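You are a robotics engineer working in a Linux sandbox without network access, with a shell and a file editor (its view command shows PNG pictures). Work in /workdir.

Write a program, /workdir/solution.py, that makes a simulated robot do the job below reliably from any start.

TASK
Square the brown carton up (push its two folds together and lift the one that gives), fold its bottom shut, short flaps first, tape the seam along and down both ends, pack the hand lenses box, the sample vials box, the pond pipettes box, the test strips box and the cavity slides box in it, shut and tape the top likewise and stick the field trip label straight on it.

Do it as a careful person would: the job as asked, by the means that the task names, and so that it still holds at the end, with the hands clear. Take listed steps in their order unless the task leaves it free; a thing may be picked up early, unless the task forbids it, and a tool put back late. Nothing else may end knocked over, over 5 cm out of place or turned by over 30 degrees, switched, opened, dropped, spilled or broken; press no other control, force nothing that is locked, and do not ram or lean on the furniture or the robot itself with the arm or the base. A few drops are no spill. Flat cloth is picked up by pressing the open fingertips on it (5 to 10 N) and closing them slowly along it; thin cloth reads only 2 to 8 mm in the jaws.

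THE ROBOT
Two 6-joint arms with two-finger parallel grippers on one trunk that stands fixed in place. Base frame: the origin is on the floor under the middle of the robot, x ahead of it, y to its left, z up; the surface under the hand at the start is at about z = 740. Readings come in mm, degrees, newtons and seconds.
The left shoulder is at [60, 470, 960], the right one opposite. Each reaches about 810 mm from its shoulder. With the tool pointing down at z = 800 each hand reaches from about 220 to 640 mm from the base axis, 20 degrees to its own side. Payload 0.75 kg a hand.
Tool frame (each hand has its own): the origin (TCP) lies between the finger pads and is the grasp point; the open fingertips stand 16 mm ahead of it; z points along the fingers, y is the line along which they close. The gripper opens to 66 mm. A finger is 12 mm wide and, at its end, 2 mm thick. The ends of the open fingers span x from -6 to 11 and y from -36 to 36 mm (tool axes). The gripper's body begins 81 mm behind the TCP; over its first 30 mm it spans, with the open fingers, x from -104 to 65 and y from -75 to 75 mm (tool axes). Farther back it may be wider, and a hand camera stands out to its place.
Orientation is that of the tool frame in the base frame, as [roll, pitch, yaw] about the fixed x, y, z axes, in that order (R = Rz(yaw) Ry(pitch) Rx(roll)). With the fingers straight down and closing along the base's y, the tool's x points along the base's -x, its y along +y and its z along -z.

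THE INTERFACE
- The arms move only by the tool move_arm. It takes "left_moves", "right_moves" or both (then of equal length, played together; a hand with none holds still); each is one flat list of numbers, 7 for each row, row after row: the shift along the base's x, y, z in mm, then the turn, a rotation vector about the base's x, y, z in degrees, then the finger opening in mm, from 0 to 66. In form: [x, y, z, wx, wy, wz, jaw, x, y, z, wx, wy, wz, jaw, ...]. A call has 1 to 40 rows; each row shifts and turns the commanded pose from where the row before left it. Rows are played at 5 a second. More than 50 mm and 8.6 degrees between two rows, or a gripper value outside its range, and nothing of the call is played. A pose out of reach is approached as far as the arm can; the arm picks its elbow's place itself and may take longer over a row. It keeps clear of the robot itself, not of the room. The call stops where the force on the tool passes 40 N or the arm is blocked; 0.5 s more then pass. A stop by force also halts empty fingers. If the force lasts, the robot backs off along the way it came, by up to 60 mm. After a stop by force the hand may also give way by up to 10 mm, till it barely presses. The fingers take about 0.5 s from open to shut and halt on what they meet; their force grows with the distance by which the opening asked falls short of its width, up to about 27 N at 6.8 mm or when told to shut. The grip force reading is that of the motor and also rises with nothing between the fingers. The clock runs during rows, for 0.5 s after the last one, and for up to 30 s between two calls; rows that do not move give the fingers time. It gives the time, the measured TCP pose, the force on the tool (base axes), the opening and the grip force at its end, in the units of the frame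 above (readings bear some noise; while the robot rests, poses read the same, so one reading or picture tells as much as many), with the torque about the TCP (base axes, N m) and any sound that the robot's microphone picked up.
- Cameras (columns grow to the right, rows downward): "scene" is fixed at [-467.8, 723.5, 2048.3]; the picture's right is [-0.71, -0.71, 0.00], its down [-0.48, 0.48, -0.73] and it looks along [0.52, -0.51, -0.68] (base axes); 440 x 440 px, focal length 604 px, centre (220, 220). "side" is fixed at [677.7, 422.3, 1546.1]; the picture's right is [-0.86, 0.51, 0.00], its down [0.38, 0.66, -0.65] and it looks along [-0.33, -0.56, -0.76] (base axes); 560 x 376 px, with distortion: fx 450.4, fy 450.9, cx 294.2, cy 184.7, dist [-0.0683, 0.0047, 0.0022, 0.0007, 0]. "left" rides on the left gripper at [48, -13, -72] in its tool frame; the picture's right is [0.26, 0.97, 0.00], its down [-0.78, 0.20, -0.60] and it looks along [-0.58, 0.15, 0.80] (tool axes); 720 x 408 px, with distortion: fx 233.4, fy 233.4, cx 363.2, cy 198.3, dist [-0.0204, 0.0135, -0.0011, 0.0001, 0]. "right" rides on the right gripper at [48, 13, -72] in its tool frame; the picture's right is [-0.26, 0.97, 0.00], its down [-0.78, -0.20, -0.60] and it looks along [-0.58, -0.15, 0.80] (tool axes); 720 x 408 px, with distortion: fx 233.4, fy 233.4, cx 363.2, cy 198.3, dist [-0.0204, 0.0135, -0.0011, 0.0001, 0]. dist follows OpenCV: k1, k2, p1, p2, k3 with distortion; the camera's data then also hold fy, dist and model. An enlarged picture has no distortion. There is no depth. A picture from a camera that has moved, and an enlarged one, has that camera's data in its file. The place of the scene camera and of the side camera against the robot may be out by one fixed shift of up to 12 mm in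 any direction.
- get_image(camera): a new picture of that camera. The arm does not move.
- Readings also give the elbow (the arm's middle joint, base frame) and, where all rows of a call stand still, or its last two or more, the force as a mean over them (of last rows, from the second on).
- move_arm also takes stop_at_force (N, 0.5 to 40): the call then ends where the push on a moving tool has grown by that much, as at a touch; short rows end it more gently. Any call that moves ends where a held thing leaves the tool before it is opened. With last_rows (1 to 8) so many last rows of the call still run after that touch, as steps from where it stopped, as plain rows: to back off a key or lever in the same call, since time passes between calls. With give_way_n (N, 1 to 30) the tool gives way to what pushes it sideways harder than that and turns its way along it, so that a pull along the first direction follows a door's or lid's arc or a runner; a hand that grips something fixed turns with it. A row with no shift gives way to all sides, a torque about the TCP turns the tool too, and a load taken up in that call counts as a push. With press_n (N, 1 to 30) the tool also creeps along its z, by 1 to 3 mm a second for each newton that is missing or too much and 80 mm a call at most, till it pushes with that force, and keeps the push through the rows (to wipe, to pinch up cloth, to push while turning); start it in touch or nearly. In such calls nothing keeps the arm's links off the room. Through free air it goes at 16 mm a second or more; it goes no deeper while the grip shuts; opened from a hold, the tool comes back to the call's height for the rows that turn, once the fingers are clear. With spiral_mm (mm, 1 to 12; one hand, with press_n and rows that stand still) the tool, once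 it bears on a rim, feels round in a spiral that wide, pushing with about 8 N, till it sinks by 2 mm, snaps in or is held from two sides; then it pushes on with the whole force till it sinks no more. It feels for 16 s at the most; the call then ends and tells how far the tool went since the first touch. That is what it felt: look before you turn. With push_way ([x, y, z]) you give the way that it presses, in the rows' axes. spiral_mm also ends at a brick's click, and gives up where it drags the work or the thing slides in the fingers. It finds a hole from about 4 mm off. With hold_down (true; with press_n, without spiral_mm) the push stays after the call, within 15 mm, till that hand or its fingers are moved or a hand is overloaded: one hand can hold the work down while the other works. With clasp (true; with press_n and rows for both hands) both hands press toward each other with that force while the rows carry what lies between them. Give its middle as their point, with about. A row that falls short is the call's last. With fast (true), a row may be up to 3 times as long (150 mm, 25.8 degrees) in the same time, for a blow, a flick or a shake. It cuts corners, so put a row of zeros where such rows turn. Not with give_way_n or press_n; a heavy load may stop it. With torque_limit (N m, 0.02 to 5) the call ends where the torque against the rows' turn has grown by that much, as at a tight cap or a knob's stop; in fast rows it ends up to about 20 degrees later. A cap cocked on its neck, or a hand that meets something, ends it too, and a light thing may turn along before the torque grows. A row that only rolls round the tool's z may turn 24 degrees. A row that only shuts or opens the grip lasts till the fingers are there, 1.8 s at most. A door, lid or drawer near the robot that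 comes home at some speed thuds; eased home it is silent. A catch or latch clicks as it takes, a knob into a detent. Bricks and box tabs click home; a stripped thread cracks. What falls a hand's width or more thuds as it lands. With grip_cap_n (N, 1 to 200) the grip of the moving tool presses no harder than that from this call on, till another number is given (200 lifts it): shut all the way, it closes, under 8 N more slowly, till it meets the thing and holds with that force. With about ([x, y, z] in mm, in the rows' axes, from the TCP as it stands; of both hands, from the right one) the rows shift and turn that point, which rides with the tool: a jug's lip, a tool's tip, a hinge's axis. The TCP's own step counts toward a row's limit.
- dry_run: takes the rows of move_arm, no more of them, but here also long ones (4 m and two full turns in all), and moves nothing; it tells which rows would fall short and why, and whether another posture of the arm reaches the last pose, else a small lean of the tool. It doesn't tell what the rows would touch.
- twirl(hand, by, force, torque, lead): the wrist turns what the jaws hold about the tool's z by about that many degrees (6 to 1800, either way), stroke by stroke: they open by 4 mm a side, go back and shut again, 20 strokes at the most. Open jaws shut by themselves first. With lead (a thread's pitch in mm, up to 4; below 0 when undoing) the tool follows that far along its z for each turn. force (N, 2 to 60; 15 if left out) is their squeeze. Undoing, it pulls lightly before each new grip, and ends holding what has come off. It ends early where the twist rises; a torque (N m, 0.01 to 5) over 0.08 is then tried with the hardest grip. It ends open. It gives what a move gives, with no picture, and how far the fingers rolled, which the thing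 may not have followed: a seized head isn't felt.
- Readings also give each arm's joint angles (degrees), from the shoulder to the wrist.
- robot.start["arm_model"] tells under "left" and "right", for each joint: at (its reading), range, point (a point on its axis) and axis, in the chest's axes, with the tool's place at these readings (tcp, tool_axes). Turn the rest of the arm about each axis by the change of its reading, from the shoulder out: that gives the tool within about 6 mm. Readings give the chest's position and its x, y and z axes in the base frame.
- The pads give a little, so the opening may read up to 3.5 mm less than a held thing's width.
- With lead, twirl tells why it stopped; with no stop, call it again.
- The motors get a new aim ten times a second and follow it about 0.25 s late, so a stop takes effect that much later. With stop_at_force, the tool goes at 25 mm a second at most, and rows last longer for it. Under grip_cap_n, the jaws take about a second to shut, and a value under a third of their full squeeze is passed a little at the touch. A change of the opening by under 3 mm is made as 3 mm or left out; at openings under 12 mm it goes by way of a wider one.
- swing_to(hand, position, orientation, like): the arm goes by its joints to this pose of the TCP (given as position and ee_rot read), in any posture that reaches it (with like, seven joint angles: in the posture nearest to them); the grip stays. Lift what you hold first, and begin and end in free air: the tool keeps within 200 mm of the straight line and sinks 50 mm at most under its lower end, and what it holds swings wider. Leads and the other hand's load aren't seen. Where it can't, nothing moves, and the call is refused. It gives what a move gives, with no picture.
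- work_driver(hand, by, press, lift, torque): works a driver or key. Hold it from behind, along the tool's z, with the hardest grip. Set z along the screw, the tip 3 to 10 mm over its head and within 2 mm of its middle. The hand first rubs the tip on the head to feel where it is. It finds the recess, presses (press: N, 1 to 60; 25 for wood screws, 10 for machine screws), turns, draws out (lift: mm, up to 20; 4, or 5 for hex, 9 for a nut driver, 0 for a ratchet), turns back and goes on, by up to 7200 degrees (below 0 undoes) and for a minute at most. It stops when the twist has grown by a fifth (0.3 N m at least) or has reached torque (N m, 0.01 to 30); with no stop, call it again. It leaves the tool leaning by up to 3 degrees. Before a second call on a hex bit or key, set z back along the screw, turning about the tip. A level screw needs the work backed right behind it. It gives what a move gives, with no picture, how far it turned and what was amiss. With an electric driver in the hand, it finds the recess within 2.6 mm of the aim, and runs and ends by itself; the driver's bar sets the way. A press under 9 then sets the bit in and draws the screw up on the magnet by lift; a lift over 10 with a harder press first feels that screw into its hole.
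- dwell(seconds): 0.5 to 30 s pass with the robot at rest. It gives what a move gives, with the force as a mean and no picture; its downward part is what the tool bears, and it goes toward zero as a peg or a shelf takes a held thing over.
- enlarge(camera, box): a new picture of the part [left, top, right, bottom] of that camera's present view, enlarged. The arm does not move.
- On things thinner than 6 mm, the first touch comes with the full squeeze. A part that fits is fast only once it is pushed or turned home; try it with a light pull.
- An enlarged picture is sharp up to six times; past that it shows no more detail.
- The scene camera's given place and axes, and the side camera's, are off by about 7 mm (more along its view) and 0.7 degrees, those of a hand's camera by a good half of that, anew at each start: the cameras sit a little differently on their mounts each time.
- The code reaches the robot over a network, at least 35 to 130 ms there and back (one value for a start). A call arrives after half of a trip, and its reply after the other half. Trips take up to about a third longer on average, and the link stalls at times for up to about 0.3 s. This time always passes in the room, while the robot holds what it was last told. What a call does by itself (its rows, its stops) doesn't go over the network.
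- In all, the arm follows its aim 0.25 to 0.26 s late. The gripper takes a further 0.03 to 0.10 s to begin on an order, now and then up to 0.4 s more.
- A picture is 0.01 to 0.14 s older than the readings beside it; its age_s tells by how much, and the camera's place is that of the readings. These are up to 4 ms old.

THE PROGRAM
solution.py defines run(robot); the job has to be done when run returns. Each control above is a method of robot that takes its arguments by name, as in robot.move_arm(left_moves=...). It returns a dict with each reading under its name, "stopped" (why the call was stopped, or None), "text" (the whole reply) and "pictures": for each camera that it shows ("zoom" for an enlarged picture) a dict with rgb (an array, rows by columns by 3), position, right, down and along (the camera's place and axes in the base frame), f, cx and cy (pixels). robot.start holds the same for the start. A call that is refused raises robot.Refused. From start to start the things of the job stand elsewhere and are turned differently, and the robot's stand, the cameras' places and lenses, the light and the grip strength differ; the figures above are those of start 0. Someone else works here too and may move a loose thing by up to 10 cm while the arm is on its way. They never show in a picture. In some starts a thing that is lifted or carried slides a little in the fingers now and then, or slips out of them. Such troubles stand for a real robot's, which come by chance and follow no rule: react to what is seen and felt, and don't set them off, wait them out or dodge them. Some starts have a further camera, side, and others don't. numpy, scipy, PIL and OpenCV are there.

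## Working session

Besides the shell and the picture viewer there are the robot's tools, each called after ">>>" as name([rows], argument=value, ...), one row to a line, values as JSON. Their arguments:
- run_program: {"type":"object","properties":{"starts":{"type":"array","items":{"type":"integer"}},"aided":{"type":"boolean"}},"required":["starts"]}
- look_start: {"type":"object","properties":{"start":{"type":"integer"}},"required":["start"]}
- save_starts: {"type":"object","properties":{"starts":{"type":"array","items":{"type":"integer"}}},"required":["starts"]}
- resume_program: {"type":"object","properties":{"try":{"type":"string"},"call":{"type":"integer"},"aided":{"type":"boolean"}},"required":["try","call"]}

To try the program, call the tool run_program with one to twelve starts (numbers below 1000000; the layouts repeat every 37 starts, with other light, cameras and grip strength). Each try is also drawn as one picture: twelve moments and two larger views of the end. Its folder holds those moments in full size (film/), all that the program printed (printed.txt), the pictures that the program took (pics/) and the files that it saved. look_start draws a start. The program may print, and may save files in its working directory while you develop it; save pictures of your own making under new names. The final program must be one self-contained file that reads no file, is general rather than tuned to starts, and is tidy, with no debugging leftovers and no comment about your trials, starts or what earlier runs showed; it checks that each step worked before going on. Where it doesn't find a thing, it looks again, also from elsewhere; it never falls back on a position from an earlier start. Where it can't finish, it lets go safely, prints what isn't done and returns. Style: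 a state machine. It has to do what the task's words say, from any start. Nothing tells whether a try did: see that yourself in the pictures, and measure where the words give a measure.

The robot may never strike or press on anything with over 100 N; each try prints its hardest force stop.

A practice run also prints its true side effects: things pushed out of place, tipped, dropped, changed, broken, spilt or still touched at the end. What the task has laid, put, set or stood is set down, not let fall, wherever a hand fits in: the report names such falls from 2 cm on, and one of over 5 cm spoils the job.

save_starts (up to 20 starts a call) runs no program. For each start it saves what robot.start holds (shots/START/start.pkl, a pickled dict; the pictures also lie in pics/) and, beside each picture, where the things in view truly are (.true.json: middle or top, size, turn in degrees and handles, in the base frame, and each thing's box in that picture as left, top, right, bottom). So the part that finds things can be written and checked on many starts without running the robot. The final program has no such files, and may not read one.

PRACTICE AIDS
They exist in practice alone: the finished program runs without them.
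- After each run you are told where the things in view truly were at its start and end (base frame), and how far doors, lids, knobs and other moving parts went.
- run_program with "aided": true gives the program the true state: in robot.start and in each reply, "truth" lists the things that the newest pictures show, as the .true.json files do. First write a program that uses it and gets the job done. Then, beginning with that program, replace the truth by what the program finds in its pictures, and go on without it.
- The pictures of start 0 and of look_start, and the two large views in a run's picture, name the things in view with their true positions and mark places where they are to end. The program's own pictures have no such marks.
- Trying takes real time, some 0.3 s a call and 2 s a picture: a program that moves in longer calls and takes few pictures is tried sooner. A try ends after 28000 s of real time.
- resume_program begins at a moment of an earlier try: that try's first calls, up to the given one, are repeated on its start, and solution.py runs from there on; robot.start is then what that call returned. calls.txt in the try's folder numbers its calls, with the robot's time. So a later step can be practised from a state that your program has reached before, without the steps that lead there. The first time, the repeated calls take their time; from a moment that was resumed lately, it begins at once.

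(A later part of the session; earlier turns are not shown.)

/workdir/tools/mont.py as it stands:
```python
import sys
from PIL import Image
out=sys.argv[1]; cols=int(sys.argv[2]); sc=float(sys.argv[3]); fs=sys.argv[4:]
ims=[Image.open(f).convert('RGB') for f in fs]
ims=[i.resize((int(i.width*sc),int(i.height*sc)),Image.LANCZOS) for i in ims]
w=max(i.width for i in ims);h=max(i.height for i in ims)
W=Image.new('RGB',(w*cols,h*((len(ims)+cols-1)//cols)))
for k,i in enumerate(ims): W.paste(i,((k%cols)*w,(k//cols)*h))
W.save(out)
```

```bash
cd /workdir; ls runs/116_start22 runs/116_start22/film runs/116_start22/pics | head -120; cat src/dev.py | sed -n 1,134p
```

```text
runs/116_start22:
calls.txt
film
film.png
log.txt
pics
printed.txt
solution.py
state_0.pkl
state_101.pkl
state_103.pkl
state_38.pkl
state_91.pkl
state_93.pkl
state_95.pkl
state_97.pkl
state_99.pkl

runs/116_start22/film:
00_0s.png
01_15s.png
02_29s.png
03_35s.png
04_57s.png
05_74s.png
06_87s.png
07_99s.png
08_112s.png
09_120s.png
10_137s.png
11_150s.png

runs/116_start22/pics:
000_left.json
000_left.png
000_right.json
000_right.png
000_scene.json
000_scene.png
000_side.json
000_side.png
002_left.json
002_left.png
003_right.json
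003_right.png
006_left.json
006_left.png
007_right.json
007_right.png
009_left.json
009_left.png
010_right.json
010_right.png
013_left.json
013_left.png
014_right.json
014_right.png
016_left.json
016_left.png
017_right.json
017_right.png
020_left.json
020_left.png
021_right.json
021_right.png
023_left.json
023_left.png
024_right.json
024_right.png
027_left.json
027_left.png
028_right.json
028_right.png
030_left.json
030_left.png
031_right.json
031_right.png
034_left.json
034_left.png
035_right.json
035_right.png
039_zoom.json
039_zoom.png
041_zoom.json
041_zoom.png
042_zoom.json
042_zoom.png
043_zoom.json
043_zoom.png
044_zoom.json
044_zoom.png
045_zoom.json
045_zoom.png
048_left.json
048_left.png
049_zoom.json
049_zoom.png
050_zoom.json
050_zoom.png
058_left.json
058_left.png
065_left.json
065_left.png
066_zoom.json
066_zoom.png
067_zoom.json
067_zoom.png
070_left.json
070_left.png
071_zoom.json
071_zoom.png
072_zoom.json
072_zoom.png
081_left.json
081_left.png
088_left.json
088_left.png
089_zoom.json
089_zoom.png
090_zoom.json


import os,pickle,time,json,sys
np.set_printoptions(precision=1,suppress=True,linewidth=220)
LOG=open('log.txt','w',buffering=1); DEV={}
def log(*a,**k): print(*[round(float(x),2) if isinstance(x,(float,np.floating)) else x for x in a],file=LOG,**k)
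def things(r):
    t=r['truth']
    if isinstance(t,dict): t=t['things']
    return {x['name'].replace('brown carton ',''):x for x in t}
class DevRig(Rig):
    quiet=True
    def __init__(s,robot):
        robot.start.setdefault('pictures',{}); super().__init__(robot); s.n=0; s.truth=things(robot.start) if robot.start.get('truth') else {}; s.fresh={}; s.reply={}
    def call(s,name,**k):
        s.n+=1; r=super().call(name,**k); s.reply=r
        if name=='move_arm': s.fresh={}
        if r.get('truth'): s.truth.update(things(r)); s.fresh.update(things(r))
        if name=='move_arm':
            hs=[h for h in HANDS if h+'_moves' in k]
            extra=[f'{a}={v}' for a,v in r.items() if not (a=='heard' and DEV.get('trace')) and not a.startswith(('left_','right_','chest','text','time_s','pictures','stopped','truth')) and 'joints allow' not in a and 'stops so far' not in a]
            if not s.quiet or r['stopped'] or extra: log(s.n,'t%.0f'%r['time_s'],*[f"{h[0]} p{a.pose[:3,3]} e{a.pose[:3,3]-a.goal[:3,3]} F{a.force.round()} w{a.width}" for h in hs for a in [s.arms[h]]],r['stopped'] or '',*extra)
        return r
def flat(v): return {k:x for k,x in v.__dict__.items() if k!='paints'}
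def asview(d):
    v=View.__new__(View); v.__dict__.update(cast=np.zeros(2),doubt=.8 if d.get("hand") else 1.5); v.__dict__.update(d); v.paints={}; return v
def ascarton(d):
    if d is None: return None
    c=Carton.__new__(Carton); c.__dict__.update(d); return c
def true_carton(T,guess):
    from scipy.optimize import least_squares
    fl={e:[T.get(f'{k} {e} flap',{}).get('now',a) for k,a in zip(SIDES,guess.flaps[e])] for e in ('bottom','top')}
    op=[T[k+' wall']['now'] if k!='back' else 180-T[k+' wall']['now'] for k in SIDES[1:] if k+' wall' in T]
    c=guess.but(opening=np.mean(op) if op else guess.opening,**fl)
    def miss(p):
        r=[]
        for k,(W,lo,hi) in c.but(x=p[0],y=p[1],yaw=p[2]).panels().items():
            n='brown carton' if k=='front' else k+' wall' if isinstance(k,str) else f'{k[0]} {k[1]} flap'
            if n in T: r.append(apply(W,(np.array(lo)+hi)/2)-T[n]['centre'])
        return np.ravel(r)
    if len(miss([0,0,0]))<6: return None,0
    f=least_squares(miss,[c.x,c.y,c.yaw]); return c.but(x=f.x[0],y=f.x[1],yaw=f.x[2]),np.abs(f.fun).max()
class DevEyes(Eyes):
    gauge=np.eye(4)
    def look(s,camera,point=None,size=0.):
        v=super().look(camera,point,size)
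        if v: v.n=s.rig.n; v.cam=camera; pickle.dump(flat(v),open(f'pics/v{v.n:04d}.pkl','wb'))
        return v
    def T(s):
        G=s.gauge; out={}
        for k,t in s.rig.fresh.items():
            t=dict(t); out[k]=t
            if 'centre' in t: t['centre']=apply(G,t['centre'])
            if 'yaw' in t: t['yaw']+=yaw_of(G)
            if 'handles' in t: t['handles']=apply(G,t['handles'])
        return out
    def q(s,kind,*a):
        f=s.last; pickle.dump((kind,a,[v.n for v in s.seen],s.T()),open(f'pics/q{s.rig.n:04d}_{len(os.listdir("pics"))}.pkl','wb'))
        return f'#{s.rig.n} '+''.join(v.cam[:2] if not v.hand else v.cam[0].upper() for v in s.seen[-6:])+f' {f.hits} {f.share:.2f} d{f.doubts[:3].max():.1f}'
    def carton(s,guess,**k):
        c=super().carton(guess,**k); tag=s.q('carton',dict(guess.__dict__),k); t,res=true_carton(s.T(),c or guess); F=lambda c:np.round(list(c.upper.values())).astype(int)
        log('   C',tag,*([c.stance[:2],vec(c.x,c.y,c.yaw,c.opening),F(c)] if c else ['NONE']),*(['| err',vec(c.x-t.x,c.y-t.y,c.yaw-t.yaw,c.opening-t.opening),F(t)] if c and t else ['| true',vec(t.x,t.y,t.yaw,t.opening),F(t)] if t else []),'res %.0f'%res if res>5 else '')
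        return c
    def lv(s,name,T,tag,per):
        t=s.T().get(name) or (s.rig.truth.get(name) if s.gauge is DevEyes.gauge else None)
        if t and T is not None: s.pairs=getattr(s,'pairs',[])+[(vec(*t['centre']),T[:3,3])]
        log('   '+name[:12],tag,'NONE' if T is None else vec(*T[:3,3],yaw_of(T)),*(['| err',vec(*(T[:3,3]-t['centre']),wrap(yaw_of(T)-t['yaw'],per)),'tilt %s'%t['tilt'] if t.get('tilt') else ''] if t and T is not None else ['| true',t['centre'],t['yaw'],t.get('tilt')] if t else []))
        return T
    def box(s,name,guess,hiding):
        T=super().box(name,guess,hiding); return s.lv(name+' box',T,s.q('box',name,guess,hiding),180)
    def level_thing(s,kind,guess):
        T=super().level_thing(kind,guess); return s.lv({'gun':'red tape gun','label':'field trip label'}[kind],T,s.q(kind,guess),360)
    def calibrate_fixed(s,parts,points):
        if getattr(s,'pairs',None):
            a,b=(np.array(x)[:,:2] for x in zip(*s.pairs)); A,B=a-a.mean(0),b-b.mean(0); R=rot(Z,np.degrees(np.arctan2((A[:,0]*B[:,1]-A[:,1]*B[:,0]).sum(),(A*B).sum())))
            s.gauge=pose(R,np.append(b.mean(0)-R[:2,:2]@a.mean(0),0)); log('   gauge',yaw_of(s.gauge),apply(s.gauge,(350,-160,0))-(350,-160,0))
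        pickle.dump((parts,points),open('pics/parts.pkl','wb')); super().calibrate_fixed(parts,points)
    def true_gun(s):
        t=s.T().get('red tape gun')
        if not t: return None
        I=inverse(s.rig.right.pose); c=apply(I,t['centre']); d=c-apply(I,t['handles'][0])
        sw=np.degrees(np.arctan2(d[0],d[2])); p=np.degrees(np.arcsin(d[1]/np.linalg.norm(d)))-10.4
        return sw,p,pose(gun_in_hand(sw,p)[:3,:3],c)
    def gun_in_hand(s,guess,unsure=False):
        n=super().gun_in_hand(guess,unsure); tag=s.q('hang',guess,unsure,s.rig.right.pose); t=s.true_gun()
        log('   hang',tag,n,*(['| true',vec(*t[:2]),'roller err',apply(gun_in_hand(*n),GUN_ROLLER)-apply(t[2],GUN_ROLLER)] if t and n is not None else [])); return n
    def box_in_hand(s,hand,name,held):
        H=super().box_in_hand(hand,name,held); tag=s.q('held',hand,name,held,s.rig.arms[hand].pose); t=s.T().get(name+' box'); P=s.rig.arms[hand].pose
        log('   held',tag,'NONE' if H is None else vec(*apply(held@inverse(H),(0,0,0)),*rotvec((held@inverse(H))[:3,:3])),*(['| true',apply(held@inverse(P),t['centre']),t.get('tilt')] if t else [])); return H
    def label_in_hand(s,hand,pinch):
        H=super().label_in_hand(hand,pinch); log('   label held',s.q('lheld',hand,pinch,s.rig.arms[hand].pose),s.last.numbers); return H
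    def label_at(s,L):
        T=super().label_at(L); return s.lv('field trip label',T,s.q('lat',L),360)
    def bare_places(s,c):
        s.q('tape',dict(c.__dict__)); return super().bare_places(c)
def side(job,P,size):
    e=job.eyes; return next(filter(None,(e.look(c,np.array(P,float),size) for c in ('side','scene') if c in e.lenses)),None)
def peek(job,size=400,always=False):
    if (DEV.get('peek') or always) and job.carton:
        side(job,job.carton.pose[:3,3]+30*Z,size); T=job.eyes.T(); ab=lambda k:''.join(w[0].upper() if w!='bottom' else 'b' for w in k.split()[:2]).replace('T','t').replace('W','w')
        log('   PEEK',job.rig.n,' '.join(f"{ab(k)}={v['now']:.0f}" for k,v in sorted(T.items()) if 'now' in v),*[f"{k[:4]}{apply(inverse(job.carton.rim),T[k+' box']['centre'])}t{T[k+' box']['tilt']}" for k in job.packed if k+' box' in T])
def trace_gun(job,stop,B):
    if not DEV.get('trace'): log(*[round(float(x)) for x in stop[:2]])
    if DEV.get('trace'):
        a=job.rig.right; side(job,B[:3,3],700); c,res=true_carton(job.eyes.T(),job.carton); side(job,apply(a.pose,(20,0,140)),330); t=job.eyes.true_gun(); I=inverse(c.rim if c and res<6 else B)
        log(job.rig.n,*[round(float(x)) for x in stop[:4]],'w',a.width,*(['true',vec(*t[:2]),apply(I@a.pose@t[2],GUN_ROLLER)] if t else []),*(['C',vec(*apply(inverse(B),c.rim[:3,3])[:2],c.yaw-yaw_of(B),c.opening),'%.0f'%res] if c else []),*job.rig.sounds[DEV.get('heard',0):]); DEV['heard']=len(job.rig.sounds)
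def peek_box(job,hand,name,pick):
    if DEV.get('box'):
        a=job.rig.arms[hand]; job.eyes.look(hand); side(job,pick[:3,3],120); t=job.eyes.T().get(name+' box',{})
        log('   BOX',job.rig.n,'w',a.width,'e',a.pose[:3,3]-pick[:3,3],'F',a.force,'q',a.joints,*(['in tool',apply(inverse(a.pose),t['centre']),t['yaw'],t['tilt']] if t else []))
def peek_label(job,hand):
    if DEV.get('label',1):
        a=job.rig.arms[hand]; side(job,apply(a.pose,(0,0,40)),230); t=job.eyes.T().get('field trip label',{})
        log('   LABEL',job.rig.n,'w',a.width,'tip',apply(a.pose,FINGERTIP),'e',a.pose[:3,3]-a.goal[:3,3],*([t['centre'],'yaw %.0f'%t['yaw'],'tilt',t['tilt'],t['foot_top_z']] if t else []),*job.rig.sounds); job.rig.sounds.clear()
class Stop(BaseException): pass
def failed(job,state,trouble):
    log('!! TROUBLE',state,job.rig.n,trouble); peek(job,560,True)
    if DEV.get('halt') is not None and sum(job.tries.values())>=DEV['halt']: raise Stop
def mark(job,state):
    g,e=job.rig,job.eyes; log('==',state,g.n,'t%.0f'%g.reply.get('time_s',0))
    if g.n==DEV.get('loaded'): return
    pickle.dump(dict(arms={h:dict(a.__dict__) for h,a in g.arms.items()},n=g.n,truth=g.truth,state=state,job={k:v for k,v in job.__dict__.items() if k not in('rig','eyes','carton')},carton=job.carton and dict(job.carton.__dict__),
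        eyes=dict(casts=e.casts,fixes=e.fixes,gauge=e.gauge),lenses={c:{**flat(v),'rgb':None} for c,v in e.lenses.items()}),open(f'state_{g.n}.pkl','wb'))
    if state==DEV.get('stop'): raise Stop
def start(robot,run=None,n=None,state=None,quiet=True,**dev):
    DEV.update(dev); os.makedirs('pics',exist_ok=True); g=DevRig(robot); g.quiet=quiet; e=DevEyes(g); job=Job(g,e)
    if run:
        d=pickle.load(open(f'/workdir/runs/{run}/state_{n}.pkl','rb')); g.n=DEV['loaded']=n; g.truth=d['truth']
        for h in HANDS: g.arms[h].__dict__.update(d['arms'][h])
        job.__dict__.update(d['job']); job.tries.clear(); job.carton=ascarton(d['carton']); e.__dict__.update(d['eyes']); e.lenses={c:asview(v) for c,v in d['lenses'].items()}; state=state or d['state']
    return job,state or 'survey'
def play(job,state):
    try: job.run(state)
    except Stop: pass
```

```bash
cd /workdir; cat tools/vs.py; python3 tools/vs.py 116_start22 3 520 80-92
```

```text
# vs.py RUN cols size n1 n2 ... (or a-b): sheet of saved views
import sys; exec(open('/workdir/tools/lib.py').read())
run,cols,size=sys.argv[1],int(sys.argv[2]),int(sys.argv[3]); ns=[]
for a in sys.argv[4:]: ns+=list(range(int(a.split('-')[0]),int(a.split('-')[-1])+1))
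ims=[]
for n in ns:
    f=f'/workdir/runs/{run}/pics/v{n:04d}.pkl'
    if not os.path.exists(f): continue
    im=pickle.load(open(f,'rb'))['rgb']; h,w=im.shape[:2]
    H=size*2//3; k=min(size/im.shape[1],H/im.shape[0]); im=cv2.resize(im,None,fx=k,fy=k,interpolation=cv2.INTER_AREA)[:H,:size]; o=np.zeros((H,size,3),'uint8'); o[:im.shape[0],:im.shape[1]]=im
    cv2.putText(o,str(n),(4,16),0,.55,(255,255,0),2); ims.append(o)
sheet(ims,cols)
```

View /workdir/tmp/a.png

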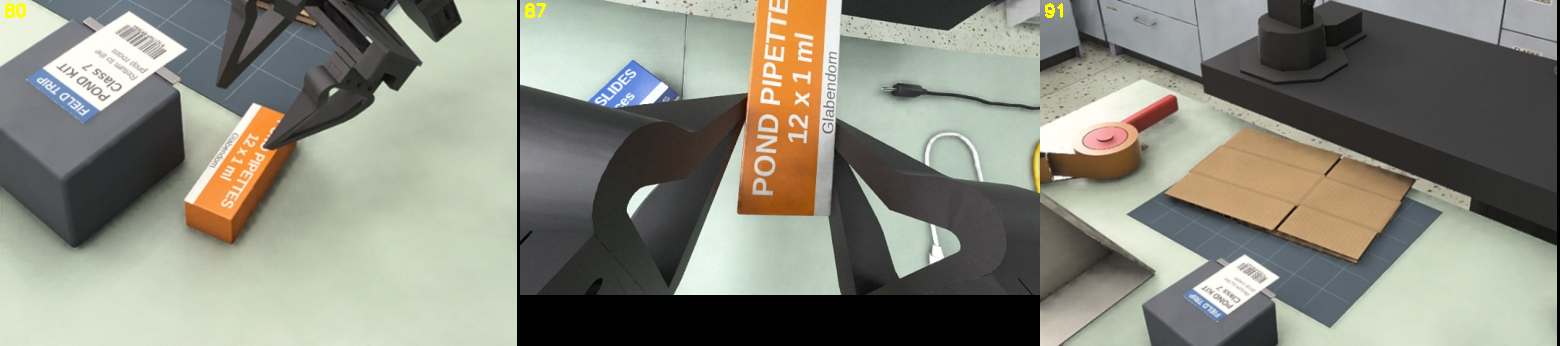

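```bash
cd /workdir; python3 tools/mont.py tmp/a.png 2 1.0 runs/116_start22/film/10_137s.png runs/116_start22/film/11_150s.png; cat runs/116_start22/printed.txt | head -30; sed -n 1,119p src/room.py
```

```text
clear_site: a move fell short: stopped in row 5 (left hand): the force on the tool passed its limit at 52 N (the readings are from after the stop); the commanded pose is now the measured one
take_stock: the left arm cannot reach [536. -42. 811.]
take_stock: the left arm cannot reach [536. -42. 811.]
take_stock: the left arm cannot reach [536. -42. 811.]
take_stock: the left arm cannot reach [536. -42. 811.]
take_stock: the left arm cannot reach [536. -42. 811.]
take_stock: the left arm cannot reach [536. -42. 811.]
give_up: the left arm cannot reach [536. -42. 811.]
Not done: square the carton up, fold the bottom shut, tape the bottom, pack the hand lenses box, pack the sample vials box, pack the pond pipettes box, pack the test strips box, pack the cavity slides box, fold the top shut, tape the top, stick the label on straight


def block(T, low, high):
    """An obstacle: the box between two corners in the frame T."""
    low, high = np.asarray(low, float), np.asarray(high, float)
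    return inverse(T @ pose(None, (low + high) / 2)), (high - low) / 2


def skin(low, high, spacing=30.0):
    """Points on the faces of a box."""
    axes = [np.linspace(a, b, int(np.ceil((b - a) / spacing)) + 1) for a, b in zip(low, high)]
    points = np.array(list(itertools.product(*axes)))
    return points[(np.isclose(points, low) | np.isclose(points, high)).any(1)]


def distances(points, blocks):
    """The distance from each obstacle (rows) to each point; below zero inside one."""
    into, half = map(np.array, zip(*blocks))
    d = np.abs(into[:, :3, :3] @ points.T + into[:, :3, 3:]) - half[..., None]
    return np.sqrt((np.maximum(d, 0) ** 2).sum(1)) + np.minimum(d.max(1), 0)


def clearance(points, blocks):
    return distances(points, blocks).min()


HAND_PARTS = [((-35, -70, -105), (35, 70, -72)), ((35, -30, -85), (65, 30, -58)),
              ((-110, -25, -135), (-55, 25, -92)), ((-35, -35, -230), (35, 35, -105))]
HAND_SKIN = np.vstack([skin(*part, spacing=24.0) for part in HAND_PARTS])
FIXTURES = [block(np.eye(4), (-500, -1200, 0), (1200, 1200, TABLE)),
            block(np.eye(4), (-300, -700, 0), (183, 700, 842))]


def hand_skin(jaw):
    """Points on a hand, in its tool frame."""
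    depth = np.array([0.0, 12.0, 25.0, 45.0, 70.0])
    fingers = [(x, side * y, TIP - d) for d in depth for side in (-1, 1)
               for x in (-0.38 * d, 10 + 0.3 * d) for y in (jaw / 2, jaw / 2 + 1 + min(0.44 * d, 27))]
    return np.vstack([fingers, HAND_SKIN])


def forearm(hand, q):
    _, elbow, wrist = forward(hand, q)
    return pose(frame(wrist - elbow, x=np.cross(Z, wrist - SHOULDER[hand])), elbow)


FOREARM_PART = (-28, -28, -30), (28, 28, FOREARM)
FOREARM_SKIN = skin(*FOREARM_PART, spacing=60.0)


def arm_skin(hand, q, on_tool):
    return np.vstack([apply(forward(hand, q)[0], on_tool), apply(forearm(hand, q), FOREARM_SKIN)])


def arm_blocks(hand, q, jaw):
    T = forward(hand, q)[0]
    fingers = (-20, -jaw / 2 - 20, -72), (28, jaw / 2 + 20, TIP)
    return [block(T, *part) for part in HAND_PARTS + [fingers]] + [block(forearm(hand, q), *FOREARM_PART)]


def detours(hand, start, end):
    """Ways from one posture to another, the plainest first."""
    def raised(q, by):
        return np.clip(q - vec(0, by, 0, 0, 0, 0), JOINT_LOW + 20, JOINT_HIGH)

    def backed(q, back, up):
        T = forward(hand, q)[0]
        other = nearest_posture(hand, shifted(T, up * Z - back * T[:3, 2]), q)
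        return other if other is not None and joint_margin(other) > 0 else q

    for back, up in ((0, 0), (0, 70), (70, 20), (110, 70)):
        a, b = backed(start, back, up), backed(end, back, up)
        yield [start, a, b, end]
        for by in (10, 22, 36):
            yield [start, a, raised((a + b) / 2, by), b, end]
            yield [start, a, raised(a, by), raised(b, by), b, end]
        for by in (0, 15, 30):
            yield [start, a, raised(a, by), raised(PARKED[hand], by), raised(b, by), b, end]


def find_way(hand, start, end, on_tool, blocks):
    """Postures to pass through so that the arm keeps 25 mm from each obstacle, or less near an end that lies close to it."""
    def spare(q):
        return distances(arm_skin(hand, q, on_tool), blocks).min(1)

    ends = [(forward(hand, q)[0][:3, 3], spare(q) - 3) for q in (start, end)]

    def lack(q):
        """Zero with all the room that is needed, one with the least that will do."""
        at = forward(hand, q)[0][:3, 3]
        needed = np.minimum(*(np.minimum(room + 0.2 * np.linalg.norm(at - place), 25) for place, room in ends))
        return ((needed - spare(q)) / np.maximum(needed - 6, 3)).max()

    best, least = None, 1.0
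    for way in detours(hand, start, end):
        way, worst = [b for a, b in zip(way, way[1:]) if np.abs(b - a).max() > 0.01] or [end], -np.inf
        steps = (q for a, b in zip([start] + way, way)
                 for q in np.linspace(a, b, 2 + int(np.abs((b - a) * (1, 1, 0.8, 0.5, 0.5, 0.25)).max() / 2))[1:])
        for q in steps:
            worst = max(worst, lack(q))
            if worst >= least:
                break
        else:
            best, least = way, worst
        if least <= 0:
            break
    if best is None:
        raise Trouble(f"the {hand} hand has no free way")
    if least > 0: log("   tight way", hand, least)  # dev
    return best


PARKED = {"left": vec(15, -30, 115, 0, 80, 0), "right": vec(-5, -30, 115, 0, 80, 0)}
SURVEY = {"left": [(61, 41, 41, 0, 86, 1), (47, 35, 52, 4, 96, 57), (50, -2, 98, -3, 80, 41), (70, 5, 105, -45, 70, -8),
                   (54, 6, 102, -19, 44, -85), (19, 2, 96, -9, 79, -110), (29, 3, 90, -3, 91, -31), (21, 10, 98, 51, 100, 2),
                   (41, 10, 99, 23, 67, -32), (35, 28, 64, 30, 100, -11)],
          "right": [(-18, -9, 112, -1, 82, -8), (1, 2, 95, -4, 85, -59), (35, -1, 111, -37, 36, -90), (50, 10, 95, -45, 80, -45),
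                    (44, -21, 140, -5, 26, 8), (37, -15, 110, -2, 81, 27), (47, 26, 63, 3, 100, 18), (47, 29, 64, 0, 87, 107),
                    (33, 14, 97, 37, 71, 70), (10, 7, 101, 50, 81, 85)]}
```

View /workdir/tmp/a.png

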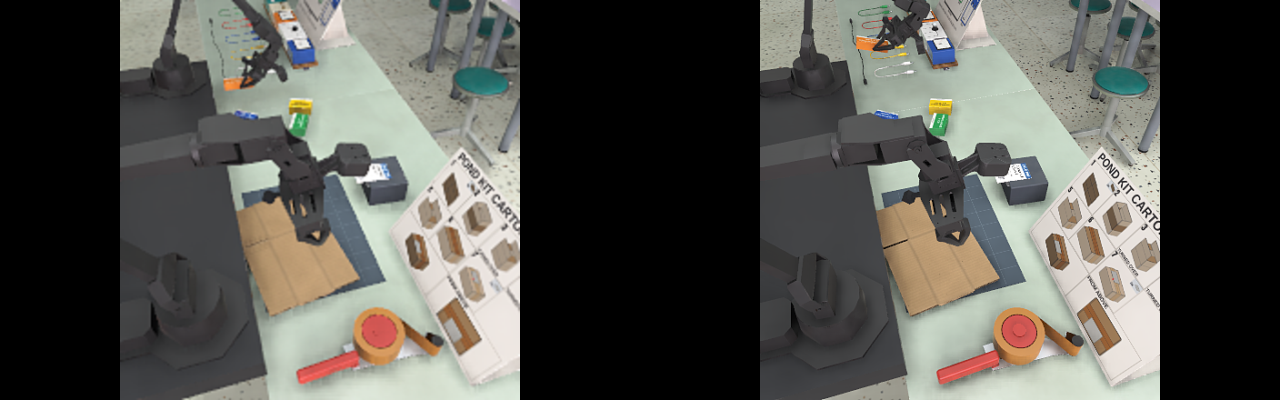

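```bash
cd /workdir; cat src/eyes.py; grep -h "   held" runs/1[01]*_start*/log.txt | sed 's/  */ /g; s/\[ /[/g' | cut -c1-110 | awk '{t=$NF; if (t>2 || $5<0.8 || NR%12==0) print}' | head -60
```

```text
ANYWHERE = {"carton": ((150, -450), (640, 100)), "box": ((170, -420), (760, 480)),
            "gun": ((220, -780), (620, -330)), "label": ((400, -300), (800, 200))}


def round_about(point, reach=150):
    return np.asarray(point[:2]) - reach, np.asarray(point[:2]) + reach


class Eyes:
    """Finds the things in the pictures that were last taken. A finder gives None for what does not show."""

    def __init__(self, rig):
        self.rig, self.seen, self.casts, self.fixes = rig, [], {}, {}
        self.lenses = {camera: View(picture, rig.arms.get(camera)) for camera, picture in rig.robot.start["pictures"].items()}

    def look(self, camera, point=None, size=0.0):
        """A new picture: all of it, or a ball of this size round a point, enlarged. None if that is out of sight."""
        lens, box = self.lenses[camera], None
        if camera in HANDS:
            arm = self.rig.arms[camera]
            lens.read_joints = arm.read_joints
            lens.correct(arm.offsets, arm.mount)
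        if point is not None:
            middle, radius = lens.project(point), max(size / 2 * lens.f / np.linalg.norm(point - lens.eye), 30)
            box = np.clip([*(middle - radius), *(middle + radius)], 0, (lens.width, lens.height) * 2)
            if min(box[2:] - box[:2]) < min(radius * 0.6, 100):
                return None
        view = self.rig.look(camera, None if camera in HANDS and (point is None or radius > 90) else box)
        view.cast, view.place = self.casts.get(camera, view.cast), self.fixes.get(camera, HERE) @ view.place
        return view

    def glance(self, point, size, keep=False):
        """New pictures of a ball from all cameras whose places are known."""
        views = [self.look(camera, point, size) for camera in (*HANDS, *self.fixes)]
        self.seen = self.seen * keep + [view for view in views if view]

    def calibrate_hands(self):
        misses = calibrate(self.rig, self.seen)
        log("   cal", len(misses), np.median(misses), np.mean(misses < 1))  # dev
        if np.mean(misses < 1.0) < 0.6:
            raise Trouble("the hand cameras' pictures do not agree")
        for hand in HANDS:
            self.casts[hand] = colour_cast([view for view in self.seen if view.hand == hand])
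        for view in self.seen:
            view.cast, view.paints = self.casts[view.hand], {}

    def calibrate_fixed(self, parts, points):
        """Finds the true places of the fixed cameras from known things, which lie round these points."""
        for camera, lens in self.lenses.items():
            views = [] if camera in HANDS else [view for point in points for view in [self.look(camera, point, 560)] if view]
            if not views:
                continue
            self.casts[camera] = colour_cast(views)
            for view in views:
                view.cast, view.doubt = self.casts[camera], 0.1

            def error(numbers):
                return pose(from_rotvec(numbers[:3] / 20), lens.eye + numbers[3:]) @ pose(None, -lens.eye)

            def shape(numbers):
                return [(name, moved(own, error(numbers)), moved(hiding, error(numbers))) for name, own, hiding in parts]

            fit = Fit(views, shape, np.zeros(6), (14, 14, 14, 10, 10, 10), 55.0)
            log("   fixed", camera, fit.numbers, fit.hits, round(fit.share, 2), fit.doubts)  # dev
            if fit.hits > 150 and fit.share > 0.4:
                self.fixes[camera] = inverse(error(fit.numbers))

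    def mat(self, carton):
        at, _ = search(self.seen, [("mat", MAT, MAT_TOP, 1.0)], [0], (100, -600), (760, 300))
        fit = fit_level(self.seen, [("mat", MAT_TOP, [])], level(*at, MAT - 0.5), (30, 30, 1, 0.3), 30, panel_blocks(carton))
        log("   mat", fit.numbers, fit.hits, round(fit.share, 2), fit.doubts)  # dev
        return fit.pose if fit.hits > 60 and fit.doubts[0] < 3 else None

    def first_good(self, fits, hits, share, doubt):
        """The first of these fits that has met enough of its outline to be sure of its place."""
        for fit in fits:
            self.last = fit  # dev
            if fit.hits >= hits and fit.share >= share and fit.doubts[:3].max() <= doubt:
                return fit
        return None

    def carton(self, guess, anywhere=False, opening=4.0, flaps=8.0, share=0.55, doubt=1.6):
        """The carton near the guess; opening and flaps tell by how many degrees those may be out."""
        flaps *= guess.stance != "lying"
        how = dict(opening=opening * (guess.opening > 10 or opening > 10), flaps=np.full(4, flaps))

        def refined(fit):
            other = likeliest_flaps(self.seen, fit.carton) if flaps > 20 else fit.carton
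            return fit if other is fit.carton else max(fit, fit_carton(self.seen, other, **how), key=lambda fit: fit.score)

        def fits():
            if not anywhere:
                yield refined(fit_carton(self.seen, guess, **how))
            yaws = np.arange(-150, -29, 5) if anywhere else guess.yaw + np.arange(-40, 41, 5)
            region = ANYWHERE["carton"] if anywhere else round_about((guess.x, guess.y))
            yield refined(fit_carton(self.seen, search_carton(self.seen, guess, *region, yaws), 32.0, **how))

        fit = self.first_good(fits(), 40, share, doubt)
        return fit and fit.carton

    def box(self, name, guess, hiding):
        def fits():
            if guess is not None:
                yield fit_box(self.seen, name, guess, hiding, trust=3.0)
            taken = list(hiding)
            for region in ([] if guess is None else [round_about(guess[:2, 3])]) + [ANYWHERE["box"]] * 3:
                T = search_box(self.seen, name, *region, taken)
                yield fit_box(self.seen, name, T, hiding)
                taken.append(block(T, -BOXES[name] / 2, BOXES[name] / 2))

        fit = self.first_good(fits(), 25, 0.55, 2.5)
        return fit and fit.pose

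    def level_thing(self, kind, guess):
        """The gun or the label as it lies."""
        looks, seek, spread = {"gun": (GUN_LOOKS, search_gun, 1.0), "label": (LABEL_LOOKS, search_label, 1.5)}[kind]

        def fits():
            if guess is not None:
                yield fit_level(self.seen, looks, guess, (20, 20, 15, spread))
            yield fit_level(self.seen, looks, seek(self.seen, *ANYWHERE[kind]), (20, 20, 15, spread))

        fit = self.first_good(fits(), 40, 0.33 if kind == "label" else 0.4, 2.0)
        return fit and (level(*fit.numbers) if kind == "label" else fit.pose)

    def gun_in_hand(self, guess, unsure=False):
        """The numbers of how the gun hangs in the right jaws."""
        tool = self.rig.right.pose
        self.glance(apply(tool, (20, 0, 100)), 380)
        starts = [np.add(guess, (by, 0, 0, 0, 0)) for by in ((0, -12, 12, -26, -42) if unsure else (0,))]
        spread = (12, 4, 2, 6, 3) if unsure else (3, 4, 1, 3, 1.5)
        fits = [fit_gun_in_hand(self.seen, tool, start, spread, 20.0 if unsure else 12.0) for start in starts]
        fit = self.first_good(sorted(fits, key=lambda fit: -fit.hits), 40, 0.35, 2.5)
        return fit and fit.numbers

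    def box_in_hand(self, hand, name, held):
        """The tool's pose in the frame of the box that it holds."""
        view = self.look(hand)
        self.seen = [view]
        fit = self.first_good([fit_box_in_hand(self.seen, name, view.tool @ inverse(held))], 15, 0.5, 6.0)
        return fit and inverse(fit.pose) @ view.tool

    def label_in_hand(self, hand, pinch):
        """The tool's pose in the frame of the label that it holds."""
        tool = self.rig.arms[hand].pose
        fit = self.first_good([fit_label_in_hand([view for view in self.seen if view.hand != hand], tool @ inverse(pinch))],
                              25, 0.22, 3.0)
        return fit and inverse(fit.pose) @ tool

    def label_at(self, L):
        """The label, if it lies flat near L."""
        fit = self.first_good([fit_level(self.seen, LABEL_LOOKS, L, (12, 12, 8, 1.0))], 40, 0.36, 2.0)
        return fit and fit.pose

    def bare_places(self, carton):
        """Which parts of the seam show no tape."""
        B, end, top = carton.rim, LONG / 2 + CARD + 0.5, CARD / 2 + 0.5
        solid = [block(B, (1.5 - end, -SHORT / 2 - 3, -WALL), (end - 1.5, SHORT / 2 + 3, top - 1))]
        steps = np.linspace(-1, 1, 5)[:, None]
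        stretches = [("the seam", vec(u, 0, top) + 8 * steps * X) for u in range(-90, 91, 10)]
        stretches += [(f"the {hand} wall", vec(SIDE[hand] * end, 0, z) + 4 * steps * Z) for hand in HANDS for z in (-14, -24, -34)]
        shown = [max(band_shows(view, apply(B, points), B[:3, 1], solid) for view in self.seen) for _, points in stretches]
        log("   tape", *[round(100 * v) for v in shown])  # dev
        return sorted({name for (name, _), share in zip(stretches, shown) if share < 0.05})

    def box_shows(self, name, T):
        """Whether the top of a box is seen at T."""
        top = [(x, y, 1) for x in np.linspace(-0.8, 0.8, 9) for y in (-0.3, 0.1, 0.5, 0.8)]
        shares = [cover([view], name, apply(T, BOXES[name] / 2 * top)) for view in self.seen]
        log("   shows", name, *[np.sum(share * weight) / max(weight.sum(), 6) for share, weight in shares])  # dev
        return any(np.sum(share * weight) > 0.4 * max(weight.sum(), 6) for share, weight in shares)
 held #48 L 32 0.68 d2.3 [1.6 0.4 0.8 -0. -0.3 0. ] | true [1.8 -0.1 2.9] 0
 held #128 L 40 0.62 d1.5 [-2. 0.9 2.1 -0. 2. -0. ] | true [-2. -1.1 -0.2] 8
 held #955 R 56 0.88 d1.3 [-1. -0.5 4. -0. 0.8 -0. ] | true [-1.6 -0.8 3.1] 1
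 held #1131 R 21 0.55 d4.7 [-3. 1. 3.1 -0. 3.1 0. ] | true [-3.6 -0.9 5.1] 0
 held #104 L 74 0.95 d1.8 [1.5 -0.7 -1.7 -0. -0.7 -0. ] | true [1.5 -1.5 -0.2] 0
 held #87 L 47 0.92 d3.4 [-0.3 -0.8 0.1 0. -10.4 0. ] | true [0.4 -0.7 -1.1] 6
 held #552 R 28 0.67 d2.7 [-0.7 1.1 2.6 -0. -1. -0. ] | true [-1.5 -0.6 -0.1] 0
 held #670 L 57 0.90 d2.3 [-6.5 -0.6 4.3 -0. 0.2 -0. ] | true [-4.9 -0.6 4.4] 2
 held #692 R 24 0.59 d3.3 [-2.2 1.1 3.3 -0. 0.5 0. ] | true [-1.7 -1.3 5.6] 1
 held #89 L 34 0.69 d2.3 [3.7 0.1 0.3 -0. 0.7 -0. ] | true [3.9 -0.3 1.9] 2
 held #638 R 51 0.82 d3.1 [-1.4 -0.5 5.7 -0. 1.1 -0. ] | true [-1.7 1.9 8. ] 1
 held #684 R 51 0.75 d2.0 [-2.7 -0.6 4.2 0. -0.5 -0. ] | true [-2.3 1.1 6.2] 1
 held #728 L 25 0.76 d2.6 [-5.2 -0.3 1.8 0. -3.4 -0. ] | true [-3.5 -0.5 4. ] 3
 held #751 R 46 0.73 d3.5 [1.1 -0. -2.4 -0. -0.2 -0. ] | true [-0.2 -1.9 -3.5] 1
 held #678 R 76 0.97 d1.4 [0.7 -1.2 5.4 -0. 0.1 -0. ] | true [0.7 -1.4 5.1] 1
 held #723 R 31 0.74 d2.3 [1.7 -0.5 3. 0. 1.8 -0. ] | true [2.1 -2. 4. ] 1
 held #96 L 44 0.70 d2.3 [-0.9 -1.3 7.2 -0. -0.9 0. ] | true [-1.8 -3.1 6.2] 0
 held #68 L 61 0.97 d2.3 [-2.4 -0.5 2.9 0. -0.2 -0. ] | true [-0.9 -1. 4.6] 0
 held #530 R 67 0.96 d1.4 [1.6 0.3 -10.1 -0. -4.8 -0. ] | true [2.7 3.5 -10.6] 4
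 held #664 R 49 0.78 d2.2 [-1.9 0.6 -3.1 0. -0.9 -0. ] | true [-1.2 3. -2.5] 0
 held #97 L 33 0.69 d2.3 [0.9 0.1 0.6 -0. 0.7 0. ] | true [1.1 -0.3 2. ] 0
 held #189 L 43 0.61 d1.3 [-0.4 0.9 2.1 0. 1.4 0. ] | true [0.4 -0.6 0.8] 8
 held #104 L 36 0.51 d2.3 [-3. 0.7 4.8 -0. -5.6 -0. ] | true [-3.1 -0.7 1.1] 0
 held #122 L 48 0.76 d3.0 [-0.9 0.1 -0.7 -0. -0.3 -0. ] | true [-1.9 -0.7 -0.1] 0
 held #159 L 63 0.81 d1.1 [-1.7 -0.9 3.1 -0. -1. -0. ] | true [0.8 -1.4 3.7] 6
 held #509 R 71 0.91 d1.4 [-0.1 -1.2 6.3 0. -0.1 -0. ] | true [0.5 -0.7 6. ] 0
 held #549 R 36 0.75 d2.7 [-1.1 -0.2 4.4 -0. 1.6 -0. ] | true [-1.3 -0.9 6.2] 1
 held #636 R 26 0.63 d3.0 [-2.2 0.5 1.6 0. 1.3 0. ] | true [-0.4 -1.2 6.4] 1
 held #360 L 49 0.78 d2.0 [1.6 -0.9 4.1 -0. 0.2 -0. ] | true [1.6 -0.1 2.1] 0
 held #378 L 46 0.78 d2.1 [1.1 -0.5 3.7 -0. -0.4 0. ] | true [0.5 -0.2 3.5] 0
 held #721 L 78 0.97 d1.3 [-3.3 -1.3 6.6 0. -0.2 0. ] | true [-2.3 -1.3 4.8] 2
 held #824 R 19 0.47 d5.0 NONE | true [-1.3 -0.4 6.7] 1
 held #864 R 36 0.77 d1.7 [-2.5 1.2 5.1 -0. 0.7 0. ] | true [-3.6 -0.7 5.1] 1
 held #905 R 31 0.78 d1.8 [-3.2 0.8 6. -0. -0.2 0. ] | true [-3.3 -0.7 5.3] 1
 held #67 L 57 0.92 d1.5 [-3.5 -2. 5.6 -0. 0.7 0. ] | true [-4.8 -1.2 3.1] 11
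 held #87 L 38 0.64 d1.6 [-0. -0.3 7.9 -0. 14.2 -0. ] | true [0.3 -1.4 6.9] 1
 held #67 L 39 0.76 d5.0 [-1.1 -0.4 3.7 0. -9.4 -0. ] | true [1.7 -0. 2.9] 1
 held #508 R 45 0.56 d4.5 [-13.2 -0.7 -0.3 -0. -3.3 0. ] | true [-1.4 -3.6 4.6] 1
 held #573 L 46 0.74 d2.6 [6. -0.2 3.6 -0. -0.9 -0. ] | true [4.6 -1.2 3. ] 1
 held #107 L 52 0.95 d2.3 [5.7 -0.9 4.2 0. 5.9 -0. ] | true [0.9 2.3 5. ] 6
 held #565 R 74 0.95 d1.2 [0. -0.4 0.4 0. 0.4 0. ] | true [0.4 -2.4 0.4] 1
 held #609 R 51 0.72 d2.8 [3.3 -0. 3.5 0. -1.1 0. ] | true [3.2 -2.6 4.1] 0
```

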